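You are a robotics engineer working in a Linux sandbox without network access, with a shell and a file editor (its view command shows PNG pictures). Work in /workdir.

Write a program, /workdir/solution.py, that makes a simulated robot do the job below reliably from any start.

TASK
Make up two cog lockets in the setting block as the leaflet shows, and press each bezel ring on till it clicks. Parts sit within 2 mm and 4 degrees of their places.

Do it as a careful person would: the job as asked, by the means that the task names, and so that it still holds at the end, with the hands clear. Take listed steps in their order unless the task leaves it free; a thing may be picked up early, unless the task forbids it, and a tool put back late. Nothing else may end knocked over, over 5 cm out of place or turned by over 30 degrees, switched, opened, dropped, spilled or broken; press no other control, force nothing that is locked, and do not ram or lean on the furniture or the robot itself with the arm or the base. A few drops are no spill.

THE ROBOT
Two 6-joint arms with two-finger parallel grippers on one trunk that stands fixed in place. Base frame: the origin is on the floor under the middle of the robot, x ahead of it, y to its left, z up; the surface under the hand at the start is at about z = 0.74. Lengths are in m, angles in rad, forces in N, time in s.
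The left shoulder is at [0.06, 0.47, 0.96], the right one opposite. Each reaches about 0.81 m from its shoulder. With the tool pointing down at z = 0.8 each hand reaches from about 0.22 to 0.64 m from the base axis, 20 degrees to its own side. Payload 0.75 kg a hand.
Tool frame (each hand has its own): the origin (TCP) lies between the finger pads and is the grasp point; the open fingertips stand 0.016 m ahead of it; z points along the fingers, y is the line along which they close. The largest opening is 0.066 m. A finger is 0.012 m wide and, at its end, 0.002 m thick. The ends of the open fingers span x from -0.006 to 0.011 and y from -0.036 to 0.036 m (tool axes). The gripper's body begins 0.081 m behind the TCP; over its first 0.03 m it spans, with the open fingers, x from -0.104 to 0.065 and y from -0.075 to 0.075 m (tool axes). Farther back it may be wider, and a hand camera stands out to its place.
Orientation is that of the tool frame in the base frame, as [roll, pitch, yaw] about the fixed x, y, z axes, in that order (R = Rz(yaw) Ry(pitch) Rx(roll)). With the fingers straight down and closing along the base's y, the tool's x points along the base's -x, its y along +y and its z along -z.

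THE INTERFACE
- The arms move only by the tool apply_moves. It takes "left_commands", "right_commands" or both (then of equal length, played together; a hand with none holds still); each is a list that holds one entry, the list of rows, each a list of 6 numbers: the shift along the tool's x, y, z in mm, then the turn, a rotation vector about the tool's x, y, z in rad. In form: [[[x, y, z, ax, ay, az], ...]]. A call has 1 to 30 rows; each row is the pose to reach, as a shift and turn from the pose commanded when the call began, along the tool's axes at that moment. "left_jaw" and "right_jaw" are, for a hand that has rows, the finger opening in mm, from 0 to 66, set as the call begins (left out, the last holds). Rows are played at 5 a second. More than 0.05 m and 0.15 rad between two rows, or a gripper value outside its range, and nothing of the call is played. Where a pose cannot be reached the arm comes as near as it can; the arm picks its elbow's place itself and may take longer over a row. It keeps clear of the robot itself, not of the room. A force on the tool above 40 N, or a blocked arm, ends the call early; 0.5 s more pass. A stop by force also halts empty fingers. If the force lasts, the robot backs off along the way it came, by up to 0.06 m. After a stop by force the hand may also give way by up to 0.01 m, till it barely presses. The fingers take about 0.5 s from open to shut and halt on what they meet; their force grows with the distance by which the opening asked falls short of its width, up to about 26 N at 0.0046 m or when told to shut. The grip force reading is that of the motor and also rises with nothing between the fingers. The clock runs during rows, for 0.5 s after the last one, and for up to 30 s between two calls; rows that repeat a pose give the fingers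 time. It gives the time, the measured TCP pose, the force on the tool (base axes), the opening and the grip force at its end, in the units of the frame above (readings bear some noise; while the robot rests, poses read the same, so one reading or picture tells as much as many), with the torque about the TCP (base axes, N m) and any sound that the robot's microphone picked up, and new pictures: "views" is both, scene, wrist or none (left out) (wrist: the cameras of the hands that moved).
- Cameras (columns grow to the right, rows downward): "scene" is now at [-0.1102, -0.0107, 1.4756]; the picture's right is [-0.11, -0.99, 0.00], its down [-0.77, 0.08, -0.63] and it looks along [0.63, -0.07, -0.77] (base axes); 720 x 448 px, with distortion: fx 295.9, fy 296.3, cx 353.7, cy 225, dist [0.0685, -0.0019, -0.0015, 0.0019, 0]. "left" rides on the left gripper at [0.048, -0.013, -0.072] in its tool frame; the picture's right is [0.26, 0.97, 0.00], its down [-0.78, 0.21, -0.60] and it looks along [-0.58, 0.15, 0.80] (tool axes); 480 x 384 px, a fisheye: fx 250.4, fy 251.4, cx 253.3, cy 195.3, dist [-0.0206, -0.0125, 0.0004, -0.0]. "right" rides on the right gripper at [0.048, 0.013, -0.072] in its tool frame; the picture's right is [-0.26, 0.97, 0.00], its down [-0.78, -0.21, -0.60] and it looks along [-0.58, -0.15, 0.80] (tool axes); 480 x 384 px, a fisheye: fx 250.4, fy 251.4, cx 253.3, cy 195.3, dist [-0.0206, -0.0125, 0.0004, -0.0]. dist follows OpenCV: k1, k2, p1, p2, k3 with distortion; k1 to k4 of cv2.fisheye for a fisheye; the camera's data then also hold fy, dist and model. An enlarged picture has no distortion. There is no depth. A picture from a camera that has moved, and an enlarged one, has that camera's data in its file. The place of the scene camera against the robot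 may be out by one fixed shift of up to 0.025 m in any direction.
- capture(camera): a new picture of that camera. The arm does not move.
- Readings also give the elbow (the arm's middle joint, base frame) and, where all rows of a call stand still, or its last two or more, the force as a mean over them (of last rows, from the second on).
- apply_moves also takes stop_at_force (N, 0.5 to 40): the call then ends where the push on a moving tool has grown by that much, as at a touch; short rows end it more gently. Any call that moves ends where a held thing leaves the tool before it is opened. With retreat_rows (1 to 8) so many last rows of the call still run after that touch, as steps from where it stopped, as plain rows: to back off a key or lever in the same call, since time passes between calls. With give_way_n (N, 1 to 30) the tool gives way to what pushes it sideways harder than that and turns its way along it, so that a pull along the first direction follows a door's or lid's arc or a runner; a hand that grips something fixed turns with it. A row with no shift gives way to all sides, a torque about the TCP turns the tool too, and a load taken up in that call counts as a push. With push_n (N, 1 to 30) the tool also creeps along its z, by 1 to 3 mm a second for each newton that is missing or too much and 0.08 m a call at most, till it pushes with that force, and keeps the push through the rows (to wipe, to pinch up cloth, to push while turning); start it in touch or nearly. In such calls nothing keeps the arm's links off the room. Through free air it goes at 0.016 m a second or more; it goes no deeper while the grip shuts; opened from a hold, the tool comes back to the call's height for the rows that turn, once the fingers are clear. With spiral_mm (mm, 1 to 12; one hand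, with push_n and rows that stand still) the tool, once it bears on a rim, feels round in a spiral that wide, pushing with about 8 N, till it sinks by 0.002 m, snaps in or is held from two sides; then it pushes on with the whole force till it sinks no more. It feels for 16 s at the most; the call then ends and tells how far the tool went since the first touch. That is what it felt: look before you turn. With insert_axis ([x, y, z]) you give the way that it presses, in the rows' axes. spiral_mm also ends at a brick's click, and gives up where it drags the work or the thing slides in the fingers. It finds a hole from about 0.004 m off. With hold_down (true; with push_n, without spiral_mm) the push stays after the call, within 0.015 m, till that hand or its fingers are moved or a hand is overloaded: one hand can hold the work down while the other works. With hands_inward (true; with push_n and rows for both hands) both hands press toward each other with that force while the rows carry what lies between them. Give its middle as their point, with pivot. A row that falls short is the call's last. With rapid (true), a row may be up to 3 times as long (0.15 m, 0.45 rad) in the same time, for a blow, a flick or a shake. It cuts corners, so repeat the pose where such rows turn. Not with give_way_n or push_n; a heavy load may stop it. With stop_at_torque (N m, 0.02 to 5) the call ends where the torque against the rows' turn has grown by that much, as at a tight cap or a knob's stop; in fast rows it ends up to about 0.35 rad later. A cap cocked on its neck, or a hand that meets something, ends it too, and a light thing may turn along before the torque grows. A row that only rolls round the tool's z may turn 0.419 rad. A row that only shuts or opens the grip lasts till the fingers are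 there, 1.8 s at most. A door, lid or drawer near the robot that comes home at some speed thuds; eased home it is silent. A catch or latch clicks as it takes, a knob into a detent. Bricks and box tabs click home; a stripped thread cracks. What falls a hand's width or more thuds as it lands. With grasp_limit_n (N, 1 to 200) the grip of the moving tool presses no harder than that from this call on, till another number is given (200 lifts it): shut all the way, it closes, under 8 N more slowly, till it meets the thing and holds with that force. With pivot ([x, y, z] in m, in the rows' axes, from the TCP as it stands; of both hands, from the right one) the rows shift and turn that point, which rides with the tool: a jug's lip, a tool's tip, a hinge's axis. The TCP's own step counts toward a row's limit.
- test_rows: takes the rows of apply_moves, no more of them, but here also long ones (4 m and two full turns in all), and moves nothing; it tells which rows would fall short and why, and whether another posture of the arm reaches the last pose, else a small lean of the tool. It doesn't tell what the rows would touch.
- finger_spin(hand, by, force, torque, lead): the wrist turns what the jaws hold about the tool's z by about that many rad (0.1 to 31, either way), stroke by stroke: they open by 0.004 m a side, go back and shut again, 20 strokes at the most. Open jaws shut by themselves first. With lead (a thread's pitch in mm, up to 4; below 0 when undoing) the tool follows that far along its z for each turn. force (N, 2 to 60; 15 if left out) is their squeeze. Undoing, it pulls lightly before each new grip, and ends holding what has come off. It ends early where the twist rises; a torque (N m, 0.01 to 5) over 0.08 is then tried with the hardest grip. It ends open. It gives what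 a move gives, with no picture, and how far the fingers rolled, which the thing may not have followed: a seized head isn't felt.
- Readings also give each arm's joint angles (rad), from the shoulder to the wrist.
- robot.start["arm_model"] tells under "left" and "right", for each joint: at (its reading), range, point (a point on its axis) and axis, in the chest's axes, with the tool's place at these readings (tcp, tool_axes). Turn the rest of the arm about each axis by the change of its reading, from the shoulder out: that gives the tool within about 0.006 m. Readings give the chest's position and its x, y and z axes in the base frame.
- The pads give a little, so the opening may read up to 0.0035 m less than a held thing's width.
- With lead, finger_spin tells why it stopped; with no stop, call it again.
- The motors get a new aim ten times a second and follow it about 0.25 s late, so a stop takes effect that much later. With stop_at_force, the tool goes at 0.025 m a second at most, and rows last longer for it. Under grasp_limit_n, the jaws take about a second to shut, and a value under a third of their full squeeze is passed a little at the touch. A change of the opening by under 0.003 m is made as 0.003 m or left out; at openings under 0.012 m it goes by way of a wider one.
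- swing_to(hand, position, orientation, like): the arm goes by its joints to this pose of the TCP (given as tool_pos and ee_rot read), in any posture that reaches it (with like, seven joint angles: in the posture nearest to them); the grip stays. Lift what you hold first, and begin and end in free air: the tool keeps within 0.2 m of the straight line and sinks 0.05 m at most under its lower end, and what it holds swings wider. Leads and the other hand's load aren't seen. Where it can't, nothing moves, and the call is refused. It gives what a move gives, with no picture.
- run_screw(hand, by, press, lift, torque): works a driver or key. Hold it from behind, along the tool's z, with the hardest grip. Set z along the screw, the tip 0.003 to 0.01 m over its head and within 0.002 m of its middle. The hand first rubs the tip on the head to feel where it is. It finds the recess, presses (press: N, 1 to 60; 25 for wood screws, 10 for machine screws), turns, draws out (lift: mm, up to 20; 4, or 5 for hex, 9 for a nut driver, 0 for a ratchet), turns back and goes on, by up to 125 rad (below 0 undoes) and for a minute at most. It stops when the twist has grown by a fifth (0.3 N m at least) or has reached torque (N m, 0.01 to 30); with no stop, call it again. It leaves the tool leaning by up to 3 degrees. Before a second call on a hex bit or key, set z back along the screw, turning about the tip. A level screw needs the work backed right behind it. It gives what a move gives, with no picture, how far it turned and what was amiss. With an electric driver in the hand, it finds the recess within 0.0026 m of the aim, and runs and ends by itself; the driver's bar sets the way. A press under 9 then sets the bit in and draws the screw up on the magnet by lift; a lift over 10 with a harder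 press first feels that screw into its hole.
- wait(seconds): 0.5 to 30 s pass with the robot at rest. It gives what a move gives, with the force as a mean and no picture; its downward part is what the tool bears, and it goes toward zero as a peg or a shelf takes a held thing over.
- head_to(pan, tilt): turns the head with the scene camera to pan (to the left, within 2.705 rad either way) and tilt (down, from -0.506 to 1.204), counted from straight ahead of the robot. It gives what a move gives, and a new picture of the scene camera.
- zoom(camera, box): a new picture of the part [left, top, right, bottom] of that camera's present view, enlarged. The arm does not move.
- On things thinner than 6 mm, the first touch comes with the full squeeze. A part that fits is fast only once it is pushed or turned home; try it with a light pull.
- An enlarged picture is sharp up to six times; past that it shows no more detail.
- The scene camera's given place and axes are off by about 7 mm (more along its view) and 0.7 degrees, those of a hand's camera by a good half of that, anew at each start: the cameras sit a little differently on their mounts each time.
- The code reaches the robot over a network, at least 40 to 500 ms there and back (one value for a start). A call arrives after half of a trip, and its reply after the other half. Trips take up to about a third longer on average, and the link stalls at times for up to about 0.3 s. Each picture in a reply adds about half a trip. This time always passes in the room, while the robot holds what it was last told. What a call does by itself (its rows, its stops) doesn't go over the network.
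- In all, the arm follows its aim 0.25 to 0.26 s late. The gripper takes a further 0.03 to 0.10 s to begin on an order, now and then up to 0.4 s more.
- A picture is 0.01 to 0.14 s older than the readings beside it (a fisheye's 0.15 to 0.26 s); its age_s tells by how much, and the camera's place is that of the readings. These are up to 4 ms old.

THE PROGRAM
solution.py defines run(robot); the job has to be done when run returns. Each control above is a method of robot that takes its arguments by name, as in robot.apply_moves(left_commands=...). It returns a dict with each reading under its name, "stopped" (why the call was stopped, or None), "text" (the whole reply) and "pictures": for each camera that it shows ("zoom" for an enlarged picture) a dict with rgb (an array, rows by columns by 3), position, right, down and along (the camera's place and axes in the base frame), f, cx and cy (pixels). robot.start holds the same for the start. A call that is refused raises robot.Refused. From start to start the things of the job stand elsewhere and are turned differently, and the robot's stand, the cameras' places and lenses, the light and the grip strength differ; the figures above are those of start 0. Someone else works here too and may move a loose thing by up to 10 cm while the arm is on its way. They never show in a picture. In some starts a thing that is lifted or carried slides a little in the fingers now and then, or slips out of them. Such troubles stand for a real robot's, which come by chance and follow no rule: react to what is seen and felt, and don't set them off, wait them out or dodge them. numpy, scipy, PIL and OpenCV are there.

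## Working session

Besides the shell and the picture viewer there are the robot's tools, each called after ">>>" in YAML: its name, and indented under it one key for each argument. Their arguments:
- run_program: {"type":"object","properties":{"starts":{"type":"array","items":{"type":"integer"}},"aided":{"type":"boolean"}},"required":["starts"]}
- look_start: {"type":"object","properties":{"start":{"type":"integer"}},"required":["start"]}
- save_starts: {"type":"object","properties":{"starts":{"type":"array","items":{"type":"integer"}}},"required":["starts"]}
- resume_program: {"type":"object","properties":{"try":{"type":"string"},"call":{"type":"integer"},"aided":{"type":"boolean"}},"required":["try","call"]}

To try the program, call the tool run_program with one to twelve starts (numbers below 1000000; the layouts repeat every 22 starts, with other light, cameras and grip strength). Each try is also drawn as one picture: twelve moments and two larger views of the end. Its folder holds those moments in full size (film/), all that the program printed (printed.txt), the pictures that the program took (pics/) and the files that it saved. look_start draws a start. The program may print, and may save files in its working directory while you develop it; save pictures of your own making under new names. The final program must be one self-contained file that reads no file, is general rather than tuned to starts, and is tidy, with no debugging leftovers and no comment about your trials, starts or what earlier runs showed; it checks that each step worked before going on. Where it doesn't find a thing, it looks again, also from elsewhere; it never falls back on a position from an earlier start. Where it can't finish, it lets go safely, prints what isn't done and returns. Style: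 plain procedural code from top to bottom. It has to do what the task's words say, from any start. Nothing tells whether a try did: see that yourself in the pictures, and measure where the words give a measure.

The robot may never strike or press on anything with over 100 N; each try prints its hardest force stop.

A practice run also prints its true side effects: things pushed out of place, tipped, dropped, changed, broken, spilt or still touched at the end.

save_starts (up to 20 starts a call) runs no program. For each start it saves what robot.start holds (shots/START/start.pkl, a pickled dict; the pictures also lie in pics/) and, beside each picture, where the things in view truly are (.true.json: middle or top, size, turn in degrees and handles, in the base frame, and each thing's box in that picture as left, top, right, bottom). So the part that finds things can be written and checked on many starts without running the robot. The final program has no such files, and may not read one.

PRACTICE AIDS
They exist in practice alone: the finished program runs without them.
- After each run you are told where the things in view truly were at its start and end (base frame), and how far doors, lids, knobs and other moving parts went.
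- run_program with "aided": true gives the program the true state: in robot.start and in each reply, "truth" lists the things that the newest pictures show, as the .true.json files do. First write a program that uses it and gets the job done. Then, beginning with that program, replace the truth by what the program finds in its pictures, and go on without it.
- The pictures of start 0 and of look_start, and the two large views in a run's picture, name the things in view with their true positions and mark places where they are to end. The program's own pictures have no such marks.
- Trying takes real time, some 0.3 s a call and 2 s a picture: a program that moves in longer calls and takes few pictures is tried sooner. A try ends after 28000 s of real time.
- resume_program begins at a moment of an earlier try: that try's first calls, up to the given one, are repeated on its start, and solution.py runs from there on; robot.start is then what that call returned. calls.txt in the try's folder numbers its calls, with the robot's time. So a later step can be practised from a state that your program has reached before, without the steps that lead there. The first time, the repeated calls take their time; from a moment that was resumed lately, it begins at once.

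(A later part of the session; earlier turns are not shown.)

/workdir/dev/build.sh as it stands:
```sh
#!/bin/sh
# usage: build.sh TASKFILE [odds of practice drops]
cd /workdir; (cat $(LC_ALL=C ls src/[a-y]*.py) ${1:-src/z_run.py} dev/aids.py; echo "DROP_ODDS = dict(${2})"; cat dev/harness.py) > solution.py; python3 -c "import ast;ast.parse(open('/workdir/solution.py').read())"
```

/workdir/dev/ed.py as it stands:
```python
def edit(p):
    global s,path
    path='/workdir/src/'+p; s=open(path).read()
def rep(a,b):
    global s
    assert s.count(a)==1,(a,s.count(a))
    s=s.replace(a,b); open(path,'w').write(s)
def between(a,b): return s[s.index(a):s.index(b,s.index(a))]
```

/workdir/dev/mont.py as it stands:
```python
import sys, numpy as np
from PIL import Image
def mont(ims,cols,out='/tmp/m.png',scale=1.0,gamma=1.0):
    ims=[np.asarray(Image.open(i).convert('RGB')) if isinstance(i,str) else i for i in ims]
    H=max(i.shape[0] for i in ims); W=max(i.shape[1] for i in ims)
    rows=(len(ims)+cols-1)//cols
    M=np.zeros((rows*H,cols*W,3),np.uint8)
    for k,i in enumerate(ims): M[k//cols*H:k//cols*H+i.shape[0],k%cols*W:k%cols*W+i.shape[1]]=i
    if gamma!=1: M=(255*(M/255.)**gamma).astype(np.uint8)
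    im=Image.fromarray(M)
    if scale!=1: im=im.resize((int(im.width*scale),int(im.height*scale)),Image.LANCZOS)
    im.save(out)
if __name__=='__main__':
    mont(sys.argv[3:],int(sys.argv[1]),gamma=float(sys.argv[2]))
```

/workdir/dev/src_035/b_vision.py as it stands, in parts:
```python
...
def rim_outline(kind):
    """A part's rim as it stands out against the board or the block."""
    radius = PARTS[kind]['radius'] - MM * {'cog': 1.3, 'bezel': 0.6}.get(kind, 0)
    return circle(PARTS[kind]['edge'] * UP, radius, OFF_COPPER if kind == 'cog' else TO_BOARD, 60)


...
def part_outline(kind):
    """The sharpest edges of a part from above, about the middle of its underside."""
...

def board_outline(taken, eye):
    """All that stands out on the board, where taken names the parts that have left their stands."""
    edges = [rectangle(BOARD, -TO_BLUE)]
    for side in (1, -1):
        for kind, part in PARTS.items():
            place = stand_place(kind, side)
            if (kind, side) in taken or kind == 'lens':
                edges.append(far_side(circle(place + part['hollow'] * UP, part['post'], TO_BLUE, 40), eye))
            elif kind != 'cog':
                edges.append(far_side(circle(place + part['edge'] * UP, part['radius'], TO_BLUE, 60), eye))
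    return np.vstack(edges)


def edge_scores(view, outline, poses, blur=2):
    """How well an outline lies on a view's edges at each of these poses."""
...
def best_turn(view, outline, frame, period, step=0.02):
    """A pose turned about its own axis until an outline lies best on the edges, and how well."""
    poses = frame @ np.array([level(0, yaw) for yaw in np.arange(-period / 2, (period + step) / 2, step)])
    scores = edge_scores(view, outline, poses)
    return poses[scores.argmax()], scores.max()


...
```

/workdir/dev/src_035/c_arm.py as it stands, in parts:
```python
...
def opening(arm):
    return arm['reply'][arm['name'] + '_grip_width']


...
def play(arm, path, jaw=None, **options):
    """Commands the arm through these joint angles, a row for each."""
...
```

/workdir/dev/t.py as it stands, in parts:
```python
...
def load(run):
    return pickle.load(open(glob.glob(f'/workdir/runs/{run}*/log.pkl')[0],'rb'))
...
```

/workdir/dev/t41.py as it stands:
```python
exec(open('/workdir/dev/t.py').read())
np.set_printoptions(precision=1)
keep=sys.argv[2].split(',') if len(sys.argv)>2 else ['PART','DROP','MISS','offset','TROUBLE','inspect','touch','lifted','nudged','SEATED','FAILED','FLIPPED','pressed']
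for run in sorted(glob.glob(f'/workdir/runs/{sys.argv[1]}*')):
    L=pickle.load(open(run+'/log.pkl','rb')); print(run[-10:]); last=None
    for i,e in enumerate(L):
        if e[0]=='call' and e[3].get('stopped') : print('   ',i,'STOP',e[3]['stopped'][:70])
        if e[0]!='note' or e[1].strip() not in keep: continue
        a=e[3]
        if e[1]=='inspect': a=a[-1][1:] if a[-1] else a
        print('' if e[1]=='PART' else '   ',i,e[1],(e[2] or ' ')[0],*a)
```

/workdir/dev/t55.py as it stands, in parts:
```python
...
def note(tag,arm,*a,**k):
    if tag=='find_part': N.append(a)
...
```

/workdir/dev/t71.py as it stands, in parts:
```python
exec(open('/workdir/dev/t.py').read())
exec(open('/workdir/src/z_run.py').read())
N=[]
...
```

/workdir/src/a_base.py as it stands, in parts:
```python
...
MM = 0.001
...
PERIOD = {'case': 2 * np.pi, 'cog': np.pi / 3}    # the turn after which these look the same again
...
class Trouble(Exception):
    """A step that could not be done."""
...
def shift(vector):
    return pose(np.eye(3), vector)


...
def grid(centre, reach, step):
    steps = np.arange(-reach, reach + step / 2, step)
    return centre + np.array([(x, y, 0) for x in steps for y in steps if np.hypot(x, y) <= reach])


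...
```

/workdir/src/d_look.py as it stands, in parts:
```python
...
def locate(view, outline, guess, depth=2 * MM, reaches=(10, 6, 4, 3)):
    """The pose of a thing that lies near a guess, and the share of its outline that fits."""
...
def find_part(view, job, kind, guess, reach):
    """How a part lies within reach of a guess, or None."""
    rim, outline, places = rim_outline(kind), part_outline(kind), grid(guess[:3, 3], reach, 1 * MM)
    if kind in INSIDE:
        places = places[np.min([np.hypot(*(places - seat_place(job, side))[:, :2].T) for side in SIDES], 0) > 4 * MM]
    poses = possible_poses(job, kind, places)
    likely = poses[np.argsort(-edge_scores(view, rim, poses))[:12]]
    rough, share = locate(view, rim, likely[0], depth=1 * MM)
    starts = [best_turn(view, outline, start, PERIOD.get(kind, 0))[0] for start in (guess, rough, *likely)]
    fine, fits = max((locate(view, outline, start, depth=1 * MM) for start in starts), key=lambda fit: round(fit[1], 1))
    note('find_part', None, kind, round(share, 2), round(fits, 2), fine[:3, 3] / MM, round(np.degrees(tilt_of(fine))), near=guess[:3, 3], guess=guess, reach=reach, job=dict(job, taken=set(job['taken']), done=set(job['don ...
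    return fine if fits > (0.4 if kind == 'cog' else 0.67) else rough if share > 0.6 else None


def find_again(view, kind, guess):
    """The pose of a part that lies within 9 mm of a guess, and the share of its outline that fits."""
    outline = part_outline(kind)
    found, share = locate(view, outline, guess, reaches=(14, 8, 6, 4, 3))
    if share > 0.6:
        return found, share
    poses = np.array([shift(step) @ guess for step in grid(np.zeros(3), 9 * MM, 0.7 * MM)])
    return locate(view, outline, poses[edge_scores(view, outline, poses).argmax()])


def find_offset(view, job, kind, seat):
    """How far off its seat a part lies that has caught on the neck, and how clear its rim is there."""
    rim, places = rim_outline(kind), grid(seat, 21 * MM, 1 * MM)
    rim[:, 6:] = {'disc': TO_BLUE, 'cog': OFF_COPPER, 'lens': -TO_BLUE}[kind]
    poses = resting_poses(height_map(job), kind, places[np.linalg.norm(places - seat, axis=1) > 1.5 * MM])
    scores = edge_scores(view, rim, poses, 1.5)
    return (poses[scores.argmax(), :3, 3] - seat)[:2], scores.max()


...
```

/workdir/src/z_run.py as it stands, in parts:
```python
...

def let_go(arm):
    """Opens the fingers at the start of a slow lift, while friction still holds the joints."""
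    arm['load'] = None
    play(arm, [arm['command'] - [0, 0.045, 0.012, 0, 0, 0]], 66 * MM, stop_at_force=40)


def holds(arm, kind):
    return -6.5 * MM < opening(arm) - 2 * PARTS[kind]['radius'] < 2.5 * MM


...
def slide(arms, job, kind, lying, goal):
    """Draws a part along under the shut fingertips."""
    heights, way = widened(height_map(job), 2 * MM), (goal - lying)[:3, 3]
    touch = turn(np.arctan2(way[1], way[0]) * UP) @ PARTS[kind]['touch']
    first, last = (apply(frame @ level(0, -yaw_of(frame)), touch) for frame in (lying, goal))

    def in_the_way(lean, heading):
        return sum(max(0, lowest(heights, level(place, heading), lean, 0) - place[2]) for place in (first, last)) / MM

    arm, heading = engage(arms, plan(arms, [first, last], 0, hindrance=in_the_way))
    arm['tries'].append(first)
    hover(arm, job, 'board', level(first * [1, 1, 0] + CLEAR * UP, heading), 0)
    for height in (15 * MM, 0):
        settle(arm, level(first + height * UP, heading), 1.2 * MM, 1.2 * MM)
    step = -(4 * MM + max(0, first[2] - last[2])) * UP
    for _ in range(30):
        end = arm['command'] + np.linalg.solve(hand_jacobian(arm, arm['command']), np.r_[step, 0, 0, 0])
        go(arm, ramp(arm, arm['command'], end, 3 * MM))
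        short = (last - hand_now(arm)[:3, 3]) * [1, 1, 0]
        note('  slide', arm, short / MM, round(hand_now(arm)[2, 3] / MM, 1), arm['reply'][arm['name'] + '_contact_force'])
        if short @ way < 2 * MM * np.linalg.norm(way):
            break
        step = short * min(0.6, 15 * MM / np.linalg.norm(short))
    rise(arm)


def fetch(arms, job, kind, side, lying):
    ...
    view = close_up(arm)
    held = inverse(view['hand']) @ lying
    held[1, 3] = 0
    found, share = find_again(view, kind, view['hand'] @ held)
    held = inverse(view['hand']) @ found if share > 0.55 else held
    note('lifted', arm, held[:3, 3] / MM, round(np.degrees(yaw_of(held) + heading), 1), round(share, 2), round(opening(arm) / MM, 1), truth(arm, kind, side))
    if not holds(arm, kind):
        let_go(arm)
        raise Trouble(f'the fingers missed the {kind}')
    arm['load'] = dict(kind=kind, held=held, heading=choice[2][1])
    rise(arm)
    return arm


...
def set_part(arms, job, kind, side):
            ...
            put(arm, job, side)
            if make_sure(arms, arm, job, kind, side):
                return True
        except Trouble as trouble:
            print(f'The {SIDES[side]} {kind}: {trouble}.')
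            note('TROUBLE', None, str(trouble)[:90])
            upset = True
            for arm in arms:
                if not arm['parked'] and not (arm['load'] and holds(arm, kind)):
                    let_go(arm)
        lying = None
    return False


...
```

```bash
cd /workdir; cat > dev/t76.py <<'E'
exec(open('/workdir/dev/t.py').read())
np.set_printoptions(precision=1)
# when the block moves
for run in sorted(sum((glob.glob(f'/workdir/runs/{a}*') for a in sys.argv[1:]),[])):
    L=pickle.load(open(run+'/log.pkl','rb')); last=None; notes=[]
    for i,e in enumerate(L):
        if e[0]=='note' and e[1].strip() in ('PART','choose','grip','slide','find_part','nudged','twist','check','lifted','over','BLOCKED','settle','inspect','TROUBLE','look'): notes.append((i,e[1].strip(),e[2],*e[3][:2]))
        if e[0]!='call' or not e[3].get('truth'): continue
        b=[t for t in e[3]['truth'] if t['name']=='setting block']
        if not b: continue
        p=np.array([*np.array(b[0]['centre'][:2])/MM,b[0]['yaw']])
        if last is not None and np.abs(p-last).max()>1.5:
            h='left' if 'left_commands' in e[2] else 'right'
            print(run[-11:],i,p-last,e[1],h,e[3].get(h+'_tool_pos'),e[3].get(h+'_contact_force'),e[3].get(h+'_grip_width'))
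            for n in notes[-5:]: print('      ',*n)
            notes=[]; last=p
        if last is None: last=p
E
python3 dev/t76.py 036 | cut -c1-170;  python3 dev/t41.py 036_start99 PART,DROP,TROUBLE,find_part,SLID,grip,lifted,turns,over,held,nudged | awk '/PART   cog -1/{f=1} /PART   cog 1/{f=0} f' | cut -c1-170
```

```text
036_start96 1664 [-1.  2.  2.] apply_moves left [0.537, 0.0192, 0.768] [14.2, -15.6, 1.6] 0.0
       1655 settle left [-0.2  0.1 -1. ] [  0.   -7.3  21.7 -10.9 -14.5  14.4]
       1657 settle left [ 0.7 -1.2  3.5] [  0.   -5.7  17.1  -9.9 -10.7  11.5]
       1659 settle left [ 0.4 -0.   0. ] [  0.   -1.6  18.7 -11.9 -10.5  16.2]
       1661 slide left [-11.7  18.5  -0. ] 11.3
       1663 slide left [-7.6  7.8 -0. ] 11.4
036_start96 2826 [-2.  1.  1.] apply_moves left [0.4674, 0.0013, 0.7987] [-3.0, 2.2, 2.7] 0.0497
       2817 settle left [ 1.4 -1.   2.4] [  0.    5.2  11.9 -19.1  -9.2  18.1]
       2819 settle left [-0.6  0.6 -1.2] [  0.    5.9  12.6 -17.7  -8.4  17.4]
       2821 settle left [-0.5  0.4 -0.4] [  0.    5.7  11.8 -17.9  -8.2  18.4]
       2823 settle left [ 2.2 -0.6  2. ] [  0.    5.8  11.3 -18.4  -8.8  16.9]
       2825 settle left [-0.7 -0.2  0.3] [ 0.   5.6 16.6 -9.4 -9.7 11.5]
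036_start98 1252 [-14.  -4.  10.] apply_moves right [0.5527, -0.0223, 0.7812] [19.0, 13.2, -5.1] 0.0657
       1243 settle right [2.3 0.8 1.8] [  0.  -12.   28.9   5.2 -22.1 -19. ]
       1245 settle right [-0.2 -0.   0.5] [  0.  -10.   29.1   6.2 -13.7 -18.3]
       1247 slide right [ 4.6 39.9 -0. ] 11.1
       1249 slide right [ 0.7 32.1  0. ] 10.9
       1251 TROUBLE None the right arm was stopped: out of reach
 1472 PART   cog -1 1261.9
    1507 find_part   cog 0.28 1.0 [ 96.5 -65.2  21.2] 0
    1508 grip r [ 95.5 -65.5  14.7] 8.5 ('cog', [97.0, -19.0, -10.0], 0, 0)
    1523 lifted r [ 0.5 -0.   7. ] -0.0 0.98 37.7 ('cog', [97.0, -20.0, -10.0], 0, 0)
    1527 DROP r cog -1 way 0.65 [ 36.8 -53.2  63.9]
    1528 TROUBLE   dropped for practice
    1613 find_part   cog 0.3 0.63 [ 67.1 -52.6   9.1] 0
    1640 find_part   cog 0.37 0.61 [ 66.9 -52.5   9.4] 0
    1641 grip r [ 65.9 -52.6  10.2] 1.2 ('cog', [67.0, -6.0, -22.0], 0, 180)
    1663 lifted r [0.2 0.  0.5] 5.1 0.53 37.7 ('cog', [67.0, -5.0, -22.0], 0, 180)
    1677   held r [-1.4 -0.  -0.5] 0.49
    1679 over r [ 2.3 -0.1  7.3] -0.3
    1686   held r [-1.4 -0.  -0.3] 0.49
    1688 over r [ 0.2 -0.1  0.1] 0.2
    1700 turns   -1 0.71 [ 1.5 -5.2] ('case', [-0.4, -0.1, 0.3], 1, 0) ('cog', [-1.0, -0.0, 6.0], -5, 180)
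    1728 turns   -1 0.53 [ 3.8 -3.4] ('case', [-0.4, -0.3, 0.3], 4, 0) ('cog', [-1.0, -0.0, 6.0], -3, 180)
```

```bash
cd /workdir && python3 - <<'E'
exec(open('/workdir/dev/ed.py').read())
edit('b_vision.py')
rep('''def board_outline(''','''def faces(kind):
    """The outlines that a part may show: a cog's teeth stand differently on its other face."""
    outline = part_outline(kind)
    return [outline] + [outline * [1, -1, 1, -1, 1, 1, 1, 1, 1]] * (kind == 'cog')


def board_outline(''')
edit('d_look.py')
rep("rim, outline, places = rim_outline(kind), part_outline(kind), grid(guess[:3, 3], reach, 1 * MM)","rim, places = rim_outline(kind), grid(guess[:3, 3], reach, 1 * MM)")
rep(between("    starts = [best_turn(view, outline, start","    note('find_part'"),'''    fits = [locate(view, outline, best_turn(view, outline, start, PERIOD.get(kind, 0))[0], depth=1 * MM)
            for outline in faces(kind) for start in (guess, rough, *likely)]
    fine, fine_share = max(fits, key=lambda fit: round(fit[1], 1))
''')
rep("round(share, 2), round(fits, 2)","round(share, 2), round(fine_share, 2)")
rep("return fine if fits > (0.4","return fine if fine_share > (0.4")
rep(between("    outline = part_outline(kind)\n    found, share = locate(view, outline, guess, reaches","def find_offset"),'''    fits = [locate(view, outline, guess, reaches=(14, 8, 6, 4, 3)) for outline in faces(kind)]
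    if max(share for _, share in fits) < 0.6:
        poses = np.array([shift(step) @ guess for step in grid(np.zeros(3), 9 * MM, 0.7 * MM)])
        fits = [locate(view, outline, poses[edge_scores(view, outline, poses).argmax()]) for outline in faces(kind)]
    return max(fits, key=lambda fit: fit[1])


''')
edit('z_run.py')
rep('''def let_go(arm):
    """Opens the fingers at the start of a slow lift, while friction still holds the joints."""
    arm['load'] = None
    play(arm, [arm['command'] - [0, 0.045, 0.012, 0, 0, 0]], 66 * MM, stop_at_force=40)
''','''def let_go(arm, by=66 * MM):
    """Opens the fingers at the start of a slow lift, while friction still holds the joints."""
    arm['load'] = None
    play(arm, [arm['command'] - [0, 0.045, 0.012, 0, 0, 0]], opening(arm) + by, stop_at_force=40)
''')
rep('''        let_go(arm)
        raise Trouble(f'the fingers missed''','''        raise Trouble(f'the fingers missed''')
rep('''holds(arm, kind)):
                    let_go(arm)''','''holds(arm, kind)):
                    let_go(arm, 8 * MM)''')
rep('''        if short @ way < 2 * MM * np.linalg.norm(way):
''','''        blocked = np.hypot(*arm['reply'][arm['name'] + '_contact_force'][:2]) > 20
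        if blocked or short @ way < 2 * MM * np.linalg.norm(way):
''')
E
grep -h "slide" runs/03[4-6]*/notes.txt | awk -F'[][]' '{split($4,a,","); f=sqrt(a[1]^2+a[2]^2); print int(f)}' | sort -n | uniq -c | tr '\n' ';'; echo; timeout 500 python3 dev/t55.py 036_start99 034_start90 034_start88 | grep -A1 ^cog | cut -c1-900
```

```text
      1 1;      2 2;      4 3;      3 4;      5 5;      5 6;      9 7;     17 8;     30 9;     31 10;     26 11;      8 12;      2 13;      3 14;      1 15;      1 16;      1 17;      1 19;      1 20;      2 21;
cog there: 0.25/0.99 0.28/1.00 0.33/1.00 0.23/1.00 0.40/0.56 [034_88:751 tilt 18 err 0.8 4] 0.27/0.46 0.28/1.00 0.33/1.00 [034_90:1328 tilt 180 err 0.3 0] 0.32/1.00 0.28/1.00 0.30/1.00 [036_99:1613 tilt 180 err 0.6 0] 0.37/1.00 [036_99:1640 tilt 180 err 0.6 0] 0.23/1.00
   not there: 0.30/0.09 0.13/0.06 0.17/0.15 0.08/0.00 0.32/0.29 0.30/0.25 0.37/0.22 0.30/0.27
```

```bash
cd /workdir && sh dev/build.sh src/z_run.py && rm -rf dev/src_037 && cp -r src dev/src_037 && du -sh runs && df -h /workdir | tail -1
```

```text
15G	runs
/dev/vda        252G   17G   65G  21% /
```

>>> run_program:
  starts: [110,112,113,114,115,116,117,118,119,120,121,133]
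  aided: true

```text
start 110: the program ran to its end; ended at 784 s after 417 calls; force stops 0; side effects: none; picture: runs/037_start110/film.png
truly, at the start (base frame, m): locket case middle [0.471, 0.045, 0.765], turned -90.0 degrees; finished brass disc middle [0.467, 0.125, 0.761], turned -90.0 degrees; copper cog middle [0.579, -0.035, 0.762], turned -90.0 degrees; domed lens middle [0.562, 0.045, 0.765], turned -90.0 degrees; locket case middle [0.471, -0.245, 0.765], turned -90.0 degrees; finished brass disc middle [0.467, -0.325, 0.761], turned -90.0 degrees; copper cog middle [0.579, -0.165, 0.762], turned -90.0 degrees; domed lens middle [0.562, -0.245, 0.765], turned -90.0 degrees; bezel ring middle [0.562, 0.128, 0.764], turned -90.0 degrees; bezel ring middle [0.562, -0.328, 0.764], turned -90.0 degrees; setting block middle [0.482, -0.1, 0.762], turned -90.0 degrees; blue job board middle [0.517, -0.1, 0.752], turned -90.0 degrees
truly, at the end (base frame, m): locket case middle [0.486, -0.055, 0.777], turned -90.0 degrees; finished brass disc middle [0.482, -0.055, 0.776], turned -100.0 degrees; copper cog middle [0.482, -0.056, 0.778], turned -90.0 degrees; domed lens middle [0.483, -0.056, 0.783], turned -102.0 degrees; locket case middle [0.486, -0.145, 0.777], turned -90.0 degrees; finished brass disc middle [0.482, -0.145, 0.776], turned -72.0 degrees; copper cog middle [0.482, -0.145, 0.778], turned -90.0 degrees; domed lens middle [0.482, -0.145, 0.783], turned -77.0 degrees; bezel ring middle [0.482, -0.055, 0.781], turned -107.0 degrees; bezel ring middle [0.482, -0.145, 0.781], turned -69.0 degrees; wax tin middle [0.462, -0.71, 0.748], turned -90.0 degrees; pendant box middle [0.372, -0.71, 0.749], turned -86.0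 degrees; setting block middle [0.482, -0.1, 0.762], turned -90.0 degrees; blue job board middle [0.517, -0.1, 0.752], turned -90.0 degrees; teal mailer left inner wall middle [0.282, -0.736, 0.741], turned to -0.0 degrees (shut 90.0, open 0.0); locket leaflet middle [0.768, -0.165, 0.873], turned -95.0 degrees
truly, parts that move: teal mailer left inner wall turns from 90 (shut) to 0 (open) degrees: -0 at the start, -0 to -0 on the way, -0 at the end; teal mailer left wall top turns from 90 (shut) to 0 (open) degrees: -0 at the start, -0 to -0 on the way, -0 at the end
The right locket is made up.
The left locket is made up.

start 112: the program ran to its end; ended at 710 s after 377 calls; force stops 0; side effects: none; picture: runs/037_start112/film.png
truly, at the start (base frame, m): locket case middle [0.471, 0.045, 0.765], turned -90.0 degrees; finished brass disc middle [0.467, 0.125, 0.761], turned -90.0 degrees; copper cog middle [0.579, -0.035, 0.762], turned -90.0 degrees; domed lens middle [0.562, 0.045, 0.765], turned -90.0 degrees; locket case middle [0.471, -0.245, 0.765], turned -90.0 degrees; finished brass disc middle [0.467, -0.325, 0.761], turned -90.0 degrees; copper cog middle [0.579, -0.165, 0.762], turned -90.0 degrees; domed lens middle [0.562, -0.245, 0.765], turned -90.0 degrees; bezel ring middle [0.562, 0.128, 0.764], turned -90.0 degrees; bezel ring middle [0.562, -0.328, 0.764], turned -90.0 degrees; setting block middle [0.482, -0.1, 0.762], turned -90.0 degrees; blue job board middle [0.517, -0.1, 0.752], turned -90.0 degrees
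truly, at the end (base frame, m): locket case middle [0.487, -0.056, 0.777], turned -90.0 degrees; finished brass disc middle [0.482, -0.056, 0.776], turned -102.0 degrees; copper cog middle [0.483, -0.055, 0.778], turned -90.0 degrees; domed lens middle [0.483, -0.056, 0.783], turned -101.0 degrees; locket case middle [0.487, -0.145, 0.777], turned -90.0 degrees; finished brass disc middle [0.482, -0.146, 0.776], turned -71.0 degrees; copper cog middle [0.482, -0.145, 0.778], turned -90.0 degrees; domed lens middle [0.482, -0.145, 0.783], turned -76.0 degrees; bezel ring middle [0.482, -0.056, 0.781], turned -107.0 degrees; bezel ring middle [0.482, -0.145, 0.781], turned -71.0 degrees; wax tin middle [0.462, -0.71, 0.748], turned -90.0 degrees; pendant box middle [0.372, -0.71, 0.749], turned -86.0 degrees; setting block middle [0.482, -0.1, 0.762], turned -90.0 degrees; blue job board middle [0.517, -0.1, 0.752], turned -90.0 degrees; teal mailer left inner wall middle [0.282, -0.736, 0.741], turned to -0.0 degrees (shut 90.0, open 0.0); locket leaflet middle [0.781, -0.186, 0.873], turned -93.0 degrees
truly, parts that move: teal mailer left inner wall turns from 90 (shut) to 0 (open) degrees: -0 at the start, -0 to -0 on the way, -0 at the end; teal mailer left wall top turns from 90 (shut) to 0 (open) degrees: -0 at the start, -0 to -0 on the way, -0 at the end
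The right locket is made up.
The left locket is made up.

start 113: the program ran to its end; ended at 1083 s after 519 calls; force stops 0; side effects: none; picture: runs/037_start113/film.png
truly, at the start (base frame, m): locket case middle [0.471, 0.045, 0.765], turned -90.0 degrees; finished brass disc middle [0.467, 0.125, 0.761], turned -90.0 degrees; copper cog middle [0.579, -0.035, 0.762], turned -90.0 degrees; domed lens middle [0.562, 0.045, 0.765], turned -90.0 degrees; locket case middle [0.471, -0.245, 0.765], turned -90.0 degrees; finished brass disc middle [0.467, -0.325, 0.761], turned -90.0 degrees; copper cog middle [0.579, -0.165, 0.762], turned -90.0 degrees; bezel ring middle [0.562, 0.128, 0.764], turned -90.0 degrees; bezel ring middle [0.562, -0.328, 0.764], turned -90.0 degrees; setting block middle [0.482, -0.1, 0.762], turned -90.0 degrees; blue job board middle [0.517, -0.1, 0.752], turned -90.0 degrees
truly, at the end (base frame, m): locket case middle [0.486, -0.055, 0.777], turned -90.0 degrees; finished brass disc middle [0.481, -0.055, 0.776], turned -102.0 degrees; copper cog middle [0.482, -0.055, 0.778], turned -90.0 degrees; domed lens middle [0.482, -0.055, 0.783], turned -102.0 degrees; locket case middle [0.487, -0.145, 0.777], turned -92.0 degrees; finished brass disc middle [0.482, -0.145, 0.776], turned -72.0 degrees; copper cog middle [0.482, -0.145, 0.778], turned -90.0 degrees; domed lens middle [0.483, -0.145, 0.783], turned -76.0 degrees; bezel ring middle [0.481, -0.055, 0.781], turned -107.0 degrees; bezel ring middle [0.482, -0.145, 0.781], turned -68.0 degrees; wax tin middle [0.462, -0.71, 0.748], turned -90.0 degrees; pendant box middle [0.372, -0.71, 0.749], turned -86.0 degrees; setting block middle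 [0.482, -0.1, 0.762], turned -90.0 degrees; blue job board middle [0.517, -0.1, 0.752], turned -90.0 degrees; teal mailer left inner wall middle [0.282, -0.736, 0.741], turned to -0.0 degrees (shut 90.0, open 0.0); locket leaflet middle [0.782, -0.166, 0.873], turned -94.0 degrees
truly, parts that move: teal mailer left inner wall turns from 90 (shut) to 0 (open) degrees: -0 at the start, -0 to -0 on the way, -0 at the end; teal mailer left wall top turns from 90 (shut) to 0 (open) degrees: -0 at the start, -0 to -0 on the way, -0 at the end
The right case: the right arm was stopped: stopped in row 4 (right hand): the held thing left the tool; the commanded pose is now the measured one.
The right locket is made up.
The left locket is made up.

start 114: the program ran to its end; ended at 1045 s after 500 calls; force stops 0; side effects: none; picture: runs/037_start114/film.png
truly, at the start (base frame, m): locket case middle [0.471, 0.045, 0.765], turned -90.0 degrees; finished brass disc middle [0.467, 0.125, 0.761], turned -90.0 degrees; copper cog middle [0.579, -0.035, 0.762], turned -90.0 degrees; domed lens middle [0.562, 0.045, 0.765], turned -90.0 degrees; locket case middle [0.471, -0.245, 0.765], turned -90.0 degrees; finished brass disc middle [0.467, -0.325, 0.761], turned -90.0 degrees; copper cog middle [0.579, -0.165, 0.762], turned -90.0 degrees; domed lens middle [0.562, -0.245, 0.765], turned -90.0 degrees; bezel ring middle [0.562, 0.128, 0.764], turned -90.0 degrees; bezel ring middle [0.562, -0.328, 0.764], turned -90.0 degrees; setting block middle [0.482, -0.1, 0.762], turned -90.0 degrees; blue job board middle [0.517, -0.1, 0.752], turned -90.0 degrees
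truly, at the end (base frame, m): locket case middle [0.486, -0.055, 0.777], turned -91.0 degrees; finished brass disc middle [0.481, -0.055, 0.776], turned -102.0 degrees; copper cog middle [0.482, -0.055, 0.778], turned -90.0 degrees; domed lens middle [0.482, -0.055, 0.783], turned -102.0 degrees; locket case middle [0.486, -0.145, 0.777], turned -90.0 degrees; finished brass disc middle [0.481, -0.146, 0.776], turned -72.0 degrees; copper cog middle [0.481, -0.145, 0.778], turned -90.0 degrees; domed lens middle [0.482, -0.145, 0.783], turned -79.0 degrees; bezel ring middle [0.482, -0.055, 0.781], turned -106.0 degrees; bezel ring middle [0.482, -0.145, 0.781], turned -73.0 degrees; wax tin middle [0.462, -0.71, 0.748], turned -90.0 degrees; pendant box middle [0.372, -0.71, 0.749], turned -86.0 degrees; setting block middle [0.482, -0.1, 0.762], turned -90.0 degrees; blue job board middle [0.517, -0.1, 0.752], turned -90.0 degrees; teal mailer left inner wall middle [0.282, -0.736, 0.741], turned to -0.0 degrees (shut 90.0, open 0.0); teal mailer left wall top middle [0.282, -0.765, 0.741], turned to -0.0 degrees (shut 90.0, open 0.0)
truly, parts that move: teal mailer left inner wall turns from 90 (shut) to 0 (open) degrees: -0 at the start, -0 to -0 on the way, -0 at the end; teal mailer left wall top turns from 90 (shut) to 0 (open) degrees: -0 at the start, -0 to -0 on the way, -0 at the end
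The right locket is made up.
The left locket is made up.

start 115: the program ran to its end; ended at 758 s after 376 calls; force stops 0; side effects: none; picture: runs/037_start115/film.png
truly, at the start (base frame, m): locket case middle [0.471, 0.045, 0.765], turned -90.0 degrees; finished brass disc middle [0.467, 0.125, 0.761], turned -90.0 degrees; copper cog middle [0.579, -0.035, 0.762], turned -90.0 degrees; domed lens middle [0.562, 0.045, 0.765], turned -90.0 degrees; locket case middle [0.471, -0.245, 0.765], turned -90.0 degrees; finished brass disc middle [0.467, -0.325, 0.761], turned -90.0 degrees; copper cog middle [0.579, -0.165, 0.762], turned -90.0 degrees; domed lens middle [0.562, -0.245, 0.765], turned -90.0 degrees; bezel ring middle [0.562, 0.128, 0.764], turned -90.0 degrees; bezel ring middle [0.562, -0.328, 0.764], turned -90.0 degrees; setting block middle [0.482, -0.1, 0.762], turned -90.0 degrees; blue job board middle [0.517, -0.1, 0.752], turned -90.0 degrees
truly, at the end (base frame, m): locket case middle [0.487, -0.055, 0.777], turned -90.0 degrees; finished brass disc middle [0.483, -0.056, 0.776], turned -101.0 degrees; copper cog middle [0.483, -0.055, 0.778], turned -90.0 degrees; domed lens middle [0.483, -0.055, 0.783], turned -100.0 degrees; locket case middle [0.486, -0.145, 0.777], turned -90.0 degrees; finished brass disc middle [0.482, -0.146, 0.776], turned -71.0 degrees; copper cog middle [0.482, -0.146, 0.778], turned -90.0 degrees; domed lens middle [0.482, -0.145, 0.783], turned -75.0 degrees; bezel ring middle [0.482, -0.055, 0.781], turned -110.0 degrees; bezel ring middle [0.482, -0.145, 0.781], turned -73.0 degrees; wax tin middle [0.462, -0.71, 0.748], turned -90.0 degrees; pendant box middle [0.372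, -0.71, 0.749], turned -86.0 degrees; setting block middle [0.482, -0.1, 0.762], turned -90.0 degrees; blue job board middle [0.517, -0.1, 0.752], turned -90.0 degrees; teal mailer left inner wall middle [0.282, -0.736, 0.741], turned to -0.0 degrees (shut 90.0, open 0.0); teal mailer left lid wing middle [0.437, -0.814, 0.741], turned to 0.0 degrees (shut 90.0, open 0.0)
truly, parts that move: teal mailer left inner wall turns from 90 (shut) to 0 (open) degrees: -0 at the start, -0 to -0 on the way, -0 at the end; teal mailer left wall top turns from 90 (shut) to 0 (open) degrees: -0 at the start, -0 to -0 on the way, -0 at the end; teal mailer left lid wing turns from 90 (shut) to 0 (open) degrees: 0 at the start, 0 to 0 on the way, 0 at the end
The right locket is made up.
The left locket is made up.

start 116: the program ran to its end; ended at 925 s after 469 calls; force stops 0; side effects: none; picture: runs/037_start116/film.png
truly, at the start (base frame, m): locket case middle [0.471, 0.095, 0.765], turned -90.0 degrees; finished brass disc middle [0.467, 0.175, 0.761], turned -90.0 degrees; copper cog middle [0.579, 0.015, 0.762], turned -90.0 degrees; domed lens middle [0.562, 0.095, 0.765], turned -90.0 degrees; locket case middle [0.471, -0.195, 0.765], turned -90.0 degrees; finished brass disc middle [0.467, -0.275, 0.761], turned -90.0 degrees; copper cog middle [0.579, -0.115, 0.762], turned -90.0 degrees; domed lens middle [0.562, -0.195, 0.765], turned -90.0 degrees; bezel ring middle [0.562, 0.178, 0.764], turned -90.0 degrees; bezel ring middle [0.562, -0.278, 0.764], turned -90.0 degrees; setting block middle [0.482, -0.05, 0.762], turned -90.0 degrees; blue job board middle [0.517, -0.05, 0.752], turned -90.0 degrees
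truly, at the end (base frame, m): locket case middle [0.487, -0.006, 0.777], turned -88.0 degrees; finished brass disc middle [0.483, -0.005, 0.776], turned -98.0 degrees; copper cog middle [0.483, -0.006, 0.778], turned -92.0 degrees; domed lens middle [0.482, -0.006, 0.783], turned -99.0 degrees; locket case middle [0.486, -0.095, 0.777], turned -90.0 degrees; finished brass disc middle [0.481, -0.096, 0.776], turned -75.0 degrees; copper cog middle [0.482, -0.096, 0.778], turned -90.0 degrees; domed lens middle [0.482, -0.095, 0.783], turned -78.0 degrees; bezel ring middle [0.482, -0.006, 0.781], turned -109.0 degrees; bezel ring middle [0.481, -0.095, 0.781], turned -70.0 degrees; wax tin middle [0.462, -0.66, 0.748], turned -90.0 degrees; pendant box middle [0.372, -0.66, 0.749], turned -86.0 degrees; teal mailer left inner wall middle [0.282, -0.686, 0.741], turned to -0.0 degrees (shut 90.0, open 0.0); teal mailer left lid wing middle [0.437, -0.764, 0.741], turned to 0.0 degrees (shut 90.0, open 0.0); teal mailer left back ear middle [0.359, -0.753, 0.741], turned to 0.0 degrees (shut 90.0, open 0.0); teal mailer left wall top middle [0.282, -0.715, 0.741], turned to -0.0 degrees (shut 90.0, open 0.0)
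truly, parts that move: teal mailer left inner wall turns from 90 (shut) to 0 (open) degrees: -0 at the start, -0 to -0 on the way, -0 at the end; teal mailer left wall top turns from 90 (shut) to 0 (open) degrees: -0 at the start, -0 to -0 on the way, -0 at the end; teal mailer left lid wing turns from 90 (shut) to 0 (open) degrees: 0 at the start, 0 to 0 on the way, 0 at the end; teal mailer left back ear turns from 90 (shut) to 0 (open) degrees: 0 at the start, 0 to 0 on the way, 0 at the end
The right locket is made up.
The left locket is made up.

start 117: the program ran to its end; ended at 891 s after 412 calls; force stops 0; side effects: none; picture: runs/037_start117/film.png
truly, at the start (base frame, m): locket case middle [0.471, 0.045, 0.765], turned -90.0 degrees; finished brass disc middle [0.467, 0.125, 0.761], turned -90.0 degrees; copper cog middle [0.579, -0.035, 0.762], turned -90.0 degrees; domed lens middle [0.562, 0.045, 0.765], turned -90.0 degrees; locket case middle [0.471, -0.245, 0.765], turned -90.0 degrees; finished brass disc middle [0.467, -0.325, 0.761], turned -90.0 degrees; copper cog middle [0.579, -0.165, 0.762], turned -90.0 degrees; domed lens middle [0.562, -0.245, 0.765], turned -90.0 degrees; bezel ring middle [0.562, 0.128, 0.764], turned -90.0 degrees; bezel ring middle [0.562, -0.328, 0.764], turned -90.0 degrees; setting block middle [0.482, -0.1, 0.762], turned -90.0 degrees; blue job board middle [0.517, -0.1, 0.752], turned -90.0 degrees
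truly, at the end (base frame, m): locket case middle [0.485, -0.055, 0.777], turned -90.0 degrees; finished brass disc middle [0.481, -0.055, 0.776], turned -101.0 degrees; copper cog middle [0.481, -0.055, 0.778], turned -90.0 degrees; domed lens middle [0.481, -0.055, 0.783], turned -102.0 degrees; locket case middle [0.486, -0.145, 0.777], turned -90.0 degrees; finished brass disc middle [0.481, -0.145, 0.776], turned -73.0 degrees; copper cog middle [0.481, -0.145, 0.778], turned -91.0 degrees; domed lens middle [0.481, -0.144, 0.783], turned -78.0 degrees; bezel ring middle [0.481, -0.055, 0.781], turned -107.0 degrees; bezel ring middle [0.481, -0.145, 0.781], turned -68.0 degrees; wax tin middle [0.462, -0.71, 0.748], turned -90.0 degrees; pendant box middle [0.372, -0.71, 0.749], turned -86.0 degrees; setting block middle [0.482, -0.1, 0.762], turned -90.0 degrees; blue job board middle [0.517, -0.1, 0.752], turned -90.0 degrees; teal mailer left inner wall middle [0.282, -0.736, 0.741], turned to -0.0 degrees (shut 90.0, open 0.0); teal mailer left lid wing middle [0.437, -0.814, 0.741], turned to 0.0 degrees (shut 90.0, open 0.0)
truly, parts that move: teal mailer left inner wall turns from 90 (shut) to 0 (open) degrees: -0 at the start, -0 to -0 on the way, -0 at the end; teal mailer left wall top turns from 90 (shut) to 0 (open) degrees: -0 at the start, -0 to -0 on the way, -0 at the end; teal mailer left lid wing turns from 90 (shut) to 0 (open) degrees: 0 at the start, 0 to 0 on the way, 0 at the end
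The right locket is made up.
The left locket is made up.

start 118: the program ran to its end; ended at 830 s after 373 calls; force stops 0; side effects: none; picture: runs/037_start118/film.png
truly, at the start (base frame, m): locket case middle [0.471, 0.095, 0.765], turned -90.0 degrees; finished brass disc middle [0.467, 0.175, 0.761], turned -90.0 degrees; copper cog middle [0.579, 0.015, 0.762], turned -90.0 degrees; domed lens middle [0.562, 0.095, 0.765], turned -90.0 degrees; locket case middle [0.471, -0.195, 0.765], turned -90.0 degrees; finished brass disc middle [0.467, -0.275, 0.761], turned -90.0 degrees; copper cog middle [0.579, -0.115, 0.762], turned -90.0 degrees; domed lens middle [0.562, -0.195, 0.765], turned -90.0 degrees; bezel ring middle [0.562, 0.178, 0.764], turned -90.0 degrees; bezel ring middle [0.562, -0.278, 0.764], turned -90.0 degrees; setting block middle [0.482, -0.05, 0.762], turned -90.0 degrees; blue job board middle [0.517, -0.05, 0.752], turned -90.0 degrees
truly, at the end (base frame, m): locket case middle [0.486, -0.005, 0.777], turned -91.0 degrees; finished brass disc middle [0.481, -0.005, 0.776], turned -103.0 degrees; copper cog middle [0.482, -0.005, 0.778], turned -90.0 degrees; domed lens middle [0.481, -0.005, 0.783], turned -102.0 degrees; locket case middle [0.486, -0.095, 0.777], turned -89.0 degrees; finished brass disc middle [0.481, -0.096, 0.776], turned -74.0 degrees; copper cog middle [0.482, -0.095, 0.778], turned -90.0 degrees; domed lens middle [0.481, -0.096, 0.783], turned -75.0 degrees; bezel ring middle [0.482, -0.005, 0.781], turned -109.0 degrees; bezel ring middle [0.481, -0.095, 0.781], turned -70.0 degrees; wax tin middle [0.462, -0.66, 0.748], turned -90.0 degrees; pendant box middle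 [0.372, -0.66, 0.749], turned -86.0 degrees; teal mailer left inner wall middle [0.282, -0.686, 0.741], turned to -0.0 degrees (shut 90.0, open 0.0); teal mailer left lid wing middle [0.437, -0.764, 0.741], turned to 0.0 degrees (shut 90.0, open 0.0); teal mailer left wall top middle [0.282, -0.715, 0.741], turned to -0.0 degrees (shut 90.0, open 0.0); teal mailer left back ear middle [0.359, -0.753, 0.741], turned to 0.0 degrees (shut 90.0, open 0.0)
truly, parts that move: teal mailer left inner wall turns from 90 (shut) to 0 (open) degrees: -0 at the start, -0 to -0 on the way, -0 at the end; teal mailer left wall top turns from 90 (shut) to 0 (open) degrees: -0 at the start, -0 to -0 on the way, -0 at the end; teal mailer left lid wing turns from 90 (shut) to 0 (open) degrees: 0 at the start, 0 to 0 on the way, 0 at the end; teal mailer left back ear turns from 90 (shut) to 0 (open) degrees: 0 at the start, 0 to 0 on the way, 0 at the end
The right locket is made up.
The left locket is made up.

start 119: the program ran to its end; ended at 805 s after 411 calls; force stops 0; side effects: none; picture: runs/037_start119/film.png
truly, at the start (base frame, m): locket case middle [0.471, 0.045, 0.765], turned -90.0 degrees; finished brass disc middle [0.467, 0.125, 0.761], turned -90.0 degrees; copper cog middle [0.579, -0.035, 0.762], turned -90.0 degrees; domed lens middle [0.562, 0.045, 0.765], turned -90.0 degrees; locket case middle [0.471, -0.245, 0.765], turned -90.0 degrees; finished brass disc middle [0.467, -0.325, 0.761], turned -90.0 degrees; copper cog middle [0.579, -0.165, 0.762], turned -90.0 degrees; domed lens middle [0.562, -0.245, 0.765], turned -90.0 degrees; bezel ring middle [0.562, 0.128, 0.764], turned -90.0 degrees; bezel ring middle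 [0.562, -0.328, 0.764], turned -90.0 degrees; setting block middle [0.482, -0.1, 0.762], turned -90.0 degrees; blue job board middle [0.517, -0.1, 0.752], turned -90.0 degrees
truly, at the end (base frame, m): locket case middle [0.486, -0.056, 0.777], turned -90.0 degrees; finished brass disc middle [0.482, -0.056, 0.776], turned -102.0 degrees; copper cog middle [0.482, -0.055, 0.778], turned -90.0 degrees; domed lens middle [0.482, -0.056, 0.783], turned -101.0 degrees; locket case middle [0.486, -0.146, 0.777], turned -90.0 degrees; finished brass disc middle [0.482, -0.146, 0.776], turned -72.0 degrees; copper cog middle [0.482, -0.145, 0.778], turned -90.0 degrees; domed lens middle [0.481, -0.146, 0.783], turned -75.0 degrees; bezel ring middle [0.482, -0.056, 0.781], turned -114.0 degrees; bezel ring middle [0.482, -0.146, 0.781], turned -68.0 degrees; wax tin middle [0.462, -0.71, 0.748], turned -90.0 degrees; pendant box middle [0.372, -0.71, 0.749], turned -86.0 degrees; setting block middle [0.482, -0.1, 0.762], turned -90.0 degrees; blue job board middle [0.517, -0.1, 0.752], turned -90.0 degrees; teal mailer left inner wall middle [0.282, -0.736, 0.741], turned to -0.0 degrees (shut 90.0, open 0.0); teal mailer left lid wing middle [0.437, -0.814, 0.741], turned to 0.0 degrees (shut 90.0, open 0.0)
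truly, parts that move: teal mailer left inner wall turns from 90 (shut) to 0 (open) degrees: -0 at the start, -0 to -0 on the way, -0 at the end; teal mailer left wall top turns from 90 (shut) to 0 (open) degrees: -0 at the start, -0 to -0 on the way, -0 at the end; teal mailer left lid wing turns from 90 (shut) to 0 (open) degrees: 0 at the start, 0 to 0 on the way, 0 at the end
The right locket is made up.
The left locket is made up.

start 120: the program ran to its end; ended at 1735 s after 826 calls; force stops 0; side effects: none; picture: runs/037_start120/film.png
truly, at the start (base frame, m): locket case middle [0.471, 0.045, 0.765], turned -90.0 degrees; finished brass disc middle [0.467, 0.125, 0.761], turned -90.0 degrees; copper cog middle [0.579, -0.035, 0.762], turned -90.0 degrees; domed lens middle [0.562, 0.045, 0.765], turned -90.0 degrees; locket case middle [0.471, -0.245, 0.765], turned -90.0 degrees; finished brass disc middle [0.467, -0.325, 0.761], turned -90.0 degrees; copper cog middle [0.579, -0.165, 0.762], turned -90.0 degrees; domed lens middle [0.562, -0.245, 0.765], turned -90.0 degrees; bezel ring middle [0.562, 0.128, 0.764], turned -90.0 degrees; bezel ring middle [0.562, -0.328, 0.764], turned -90.0 degrees; setting block middle [0.482, -0.1, 0.762], turned -90.0 degrees; blue job board middle [0.517, -0.1, 0.752], turned -90.0 degrees; locket leaflet middle [0.761, -0.144, 0.873], turned -94.0 degrees
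truly, at the end (base frame, m): locket case middle [0.487, -0.055, 0.777], turned -89.0 degrees; finished brass disc middle [0.483, -0.055, 0.776], turned -100.0 degrees; copper cog middle [0.482, -0.055, 0.778], turned -90.0 degrees; domed lens middle [0.483, -0.055, 0.783], turned -101.0 degrees; locket case middle [0.486, -0.145, 0.777], turned -90.0 degrees; finished brass disc middle [0.482, -0.145, 0.776], turned -71.0 degrees; copper cog middle [0.481, -0.146, 0.778], turned -90.0 degrees; domed lens middle [0.481, -0.145, 0.783], turned -76.0 degrees; bezel ring middle [0.571, 0.119, 0.762], turned -84.0 degrees; bezel ring middle [0.482, -0.145, 0.781], turned -69.0 degrees; wax tin middle [0.462, -0.71, 0.748], turned -90.0 degrees; pendant box middle [0.372, -0.71, 0.749], turned -86.0 degrees; setting block middle [0.482, -0.1, 0.762], turned -90.0 degrees; blue job board middle [0.517, -0.1, 0.752], turned -90.0 degrees; locket leaflet middle [0.761, -0.144, 0.873], turned -94.0 degrees; teal mailer left inner wall middle [0.282, -0.736, 0.741], turned to -0.0 degrees (shut 90.0, open 0.0)
truly, parts that move: teal mailer left inner wall turns from 90 (shut) to 0 (open) degrees: -0 at the start, -0 to -0 on the way, -0 at the end; teal mailer left wall top turns from 90 (shut) to 0 (open) degrees: -0 at the start, -0 to -0 on the way, -0 at the end; teal mailer left lid wing turns from 90 (shut) to 0 (open) degrees: 0 at the start, 0 to 0 on the way, 0 at the end
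The left bezel: the left arm was stopped: stopped in row 5 (left hand): the held thing left the tool; the commanded pose is now the measured one.
The left bezel: the bezel was not found.
The left bezel: the bezel was not found.
The left bezel: the right arm was stopped: out of reach.
The left bezel: the bezel was not found.
The left bezel: the bezel was not found.
The left bezel: the right arm was stopped: out of reach.
The left bezel: the bezel was not found.
The right locket is made up.
Not done: the left locket still needs its bezel.

start 121: the program ran to its end; ended at 1021 s after 521 calls; force stops 0; side effects: none; picture: runs/037_start121/film.png
truly, at the start (base frame, m): locket case middle [0.471, 0.095, 0.765], turned -90.0 degrees; finished brass disc middle [0.467, 0.175, 0.761], turned -90.0 degrees; copper cog middle [0.579, 0.015, 0.762], turned -90.0 degrees; domed lens middle [0.562, 0.095, 0.765], turned -90.0 degrees; locket case middle [0.471, -0.195, 0.765], turned -90.0 degrees; finished brass disc middle [0.467, -0.275, 0.761], turned -90.0 degrees; copper cog middle [0.579, -0.115, 0.762], turned -90.0 degrees; domed lens middle [0.562, -0.195, 0.765], turned -90.0 degrees; bezel ring middle [0.562, 0.178, 0.764], turned -90.0 degrees; bezel ring middle [0.562, -0.278, 0.764], turned -90.0 degrees; setting block middle [0.482, -0.05, 0.762], turned -90.0 degrees; blue job board middle [0.517, -0.05, 0.752], turned -90.0 degrees
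truly, at the end (base frame, m): locket case middle [0.487, -0.006, 0.777], turned -88.0 degrees; finished brass disc middle [0.483, -0.006, 0.776], turned -101.0 degrees; copper cog middle [0.483, -0.007, 0.778], turned -92.0 degrees; domed lens middle [0.483, -0.006, 0.783], turned -103.0 degrees; locket case middle [0.486, -0.096, 0.777], turned -90.0 degrees; finished brass disc middle [0.482, -0.096, 0.776], turned -73.0 degrees; copper cog middle [0.481, -0.096, 0.778], turned -91.0 degrees; domed lens middle [0.482, -0.095, 0.783], turned -77.0 degrees; bezel ring middle [0.483, -0.006, 0.781], turned -108.0 degrees; bezel ring middle [0.482, -0.096, 0.781], turned -71.0 degrees; wax tin middle [0.462, -0.66, 0.748], turned -90.0 degrees; pendant box middle [0.372, -0.66, 0.749], turned -86.0 degrees; teal mailer left inner wall middle [0.282, -0.686, 0.741], turned to -0.0 degrees (shut 90.0, open 0.0); teal mailer left lid wing middle [0.437, -0.764, 0.741], turned to 0.0 degrees (shut 90.0, open 0.0); teal mailer left back ear middle [0.359, -0.753, 0.741], turned to 0.0 degrees (shut 90.0, open 0.0); teal mailer left wall top middle [0.282, -0.715, 0.741], turned to -0.0 degrees (shut 90.0, open 0.0)
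truly, parts that move: teal mailer left inner wall turns from 90 (shut) to 0 (open) degrees: -0 at the start, -0 to -0 on the way, -0 at the end; teal mailer left wall top turns from 90 (shut) to 0 (open) degrees: -0 at the start, -0 to -0 on the way, -0 at the end; teal mailer left lid wing turns from 90 (shut) to 0 (open) degrees: 0 at the start, 0 to 0 on the way, 0 at the end; teal mailer left back ear turns from 90 (shut) to 0 (open) degrees: 0 at the start, 0 to 0 on the way, 0 at the end
The left cog: the right arm was stopped: stopped in row 1 (right hand): the held thing left the tool; the commanded pose is now the measured one.
The right locket is made up.
The left locket is made up.

start 133: the program ran to its end; ended at 1245 s after 536 calls; force stops 0; side effects: none; picture: runs/037_start133/film.png
truly, at the start (base frame, m): locket case middle [0.471, 0.045, 0.765], turned -90.0 degrees; finished brass disc middle [0.467, 0.125, 0.761], turned -90.0 degrees; copper cog middle [0.579, -0.035, 0.762], turned -90.0 degrees; domed lens middle [0.562, 0.045, 0.765], turned -90.0 degrees; locket case middle [0.471, -0.245, 0.765], turned -90.0 degrees; finished brass disc middle [0.467, -0.325, 0.761], turned -90.0 degrees; copper cog middle [0.579, -0.165, 0.762], turned -90.0 degrees; domed lens middle [0.562, -0.245, 0.765], turned -90.0 degrees; bezel ring middle [0.562, 0.128, 0.764], turned -90.0 degrees; bezel ring middle [0.562, -0.328, 0.764], turned -90.0 degrees; setting block middle [0.482, -0.1, 0.762], turned -90.0 degrees; blue job board middle [0.517, -0.1, 0.752], turned -90.0 degrees
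truly, at the end (base frame, m): locket case middle [0.487, -0.055, 0.777], turned -90.0 degrees; finished brass disc middle [0.483, -0.055, 0.776], turned -101.0 degrees; copper cog middle [0.483, -0.055, 0.778], turned -90.0 degrees; domed lens middle [0.483, -0.055, 0.783], turned -101.0 degrees; locket case middle [0.487, -0.145, 0.777], turned -91.0 degrees; finished brass disc middle [0.483, -0.145, 0.776], turned -73.0 degrees; copper cog middle [0.483, -0.145, 0.778], turned -91.0 degrees; domed lens middle [0.483, -0.146, 0.783], turned -77.0 degrees; bezel ring middle [0.483, -0.055, 0.781], turned -107.0 degrees; bezel ring middle [0.483, -0.145, 0.781], turned -68.0 degrees; wax tin middle [0.462, -0.71, 0.748], turned -90.0 degrees; pendant box middle [0.372, -0.71, 0.749], turned -86.0 degrees; setting block middle [0.483, -0.1, 0.762], turned -90.0 degrees; blue job board middle [0.518, -0.1, 0.752], turned -90.0 degrees; teal mailer left inner wall middle [0.282, -0.736, 0.741], turned to -0.0 degrees (shut 90.0, open 0.0); teal mailer left lid wing middle [0.437, -0.814, 0.741], turned to 0.0 degrees (shut 90.0, open 0.0)
truly, parts that move: teal mailer left inner wall turns from 90 (shut) to 0 (open) degrees: -0 at the start, -0 to -0 on the way, -0 at the end; teal mailer left lid wing turns from 90 (shut) to 0 (open) degrees: 0 at the start, 0 to 0 on the way, 0 at the end
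The right locket is made up.
The left locket is made up.
```

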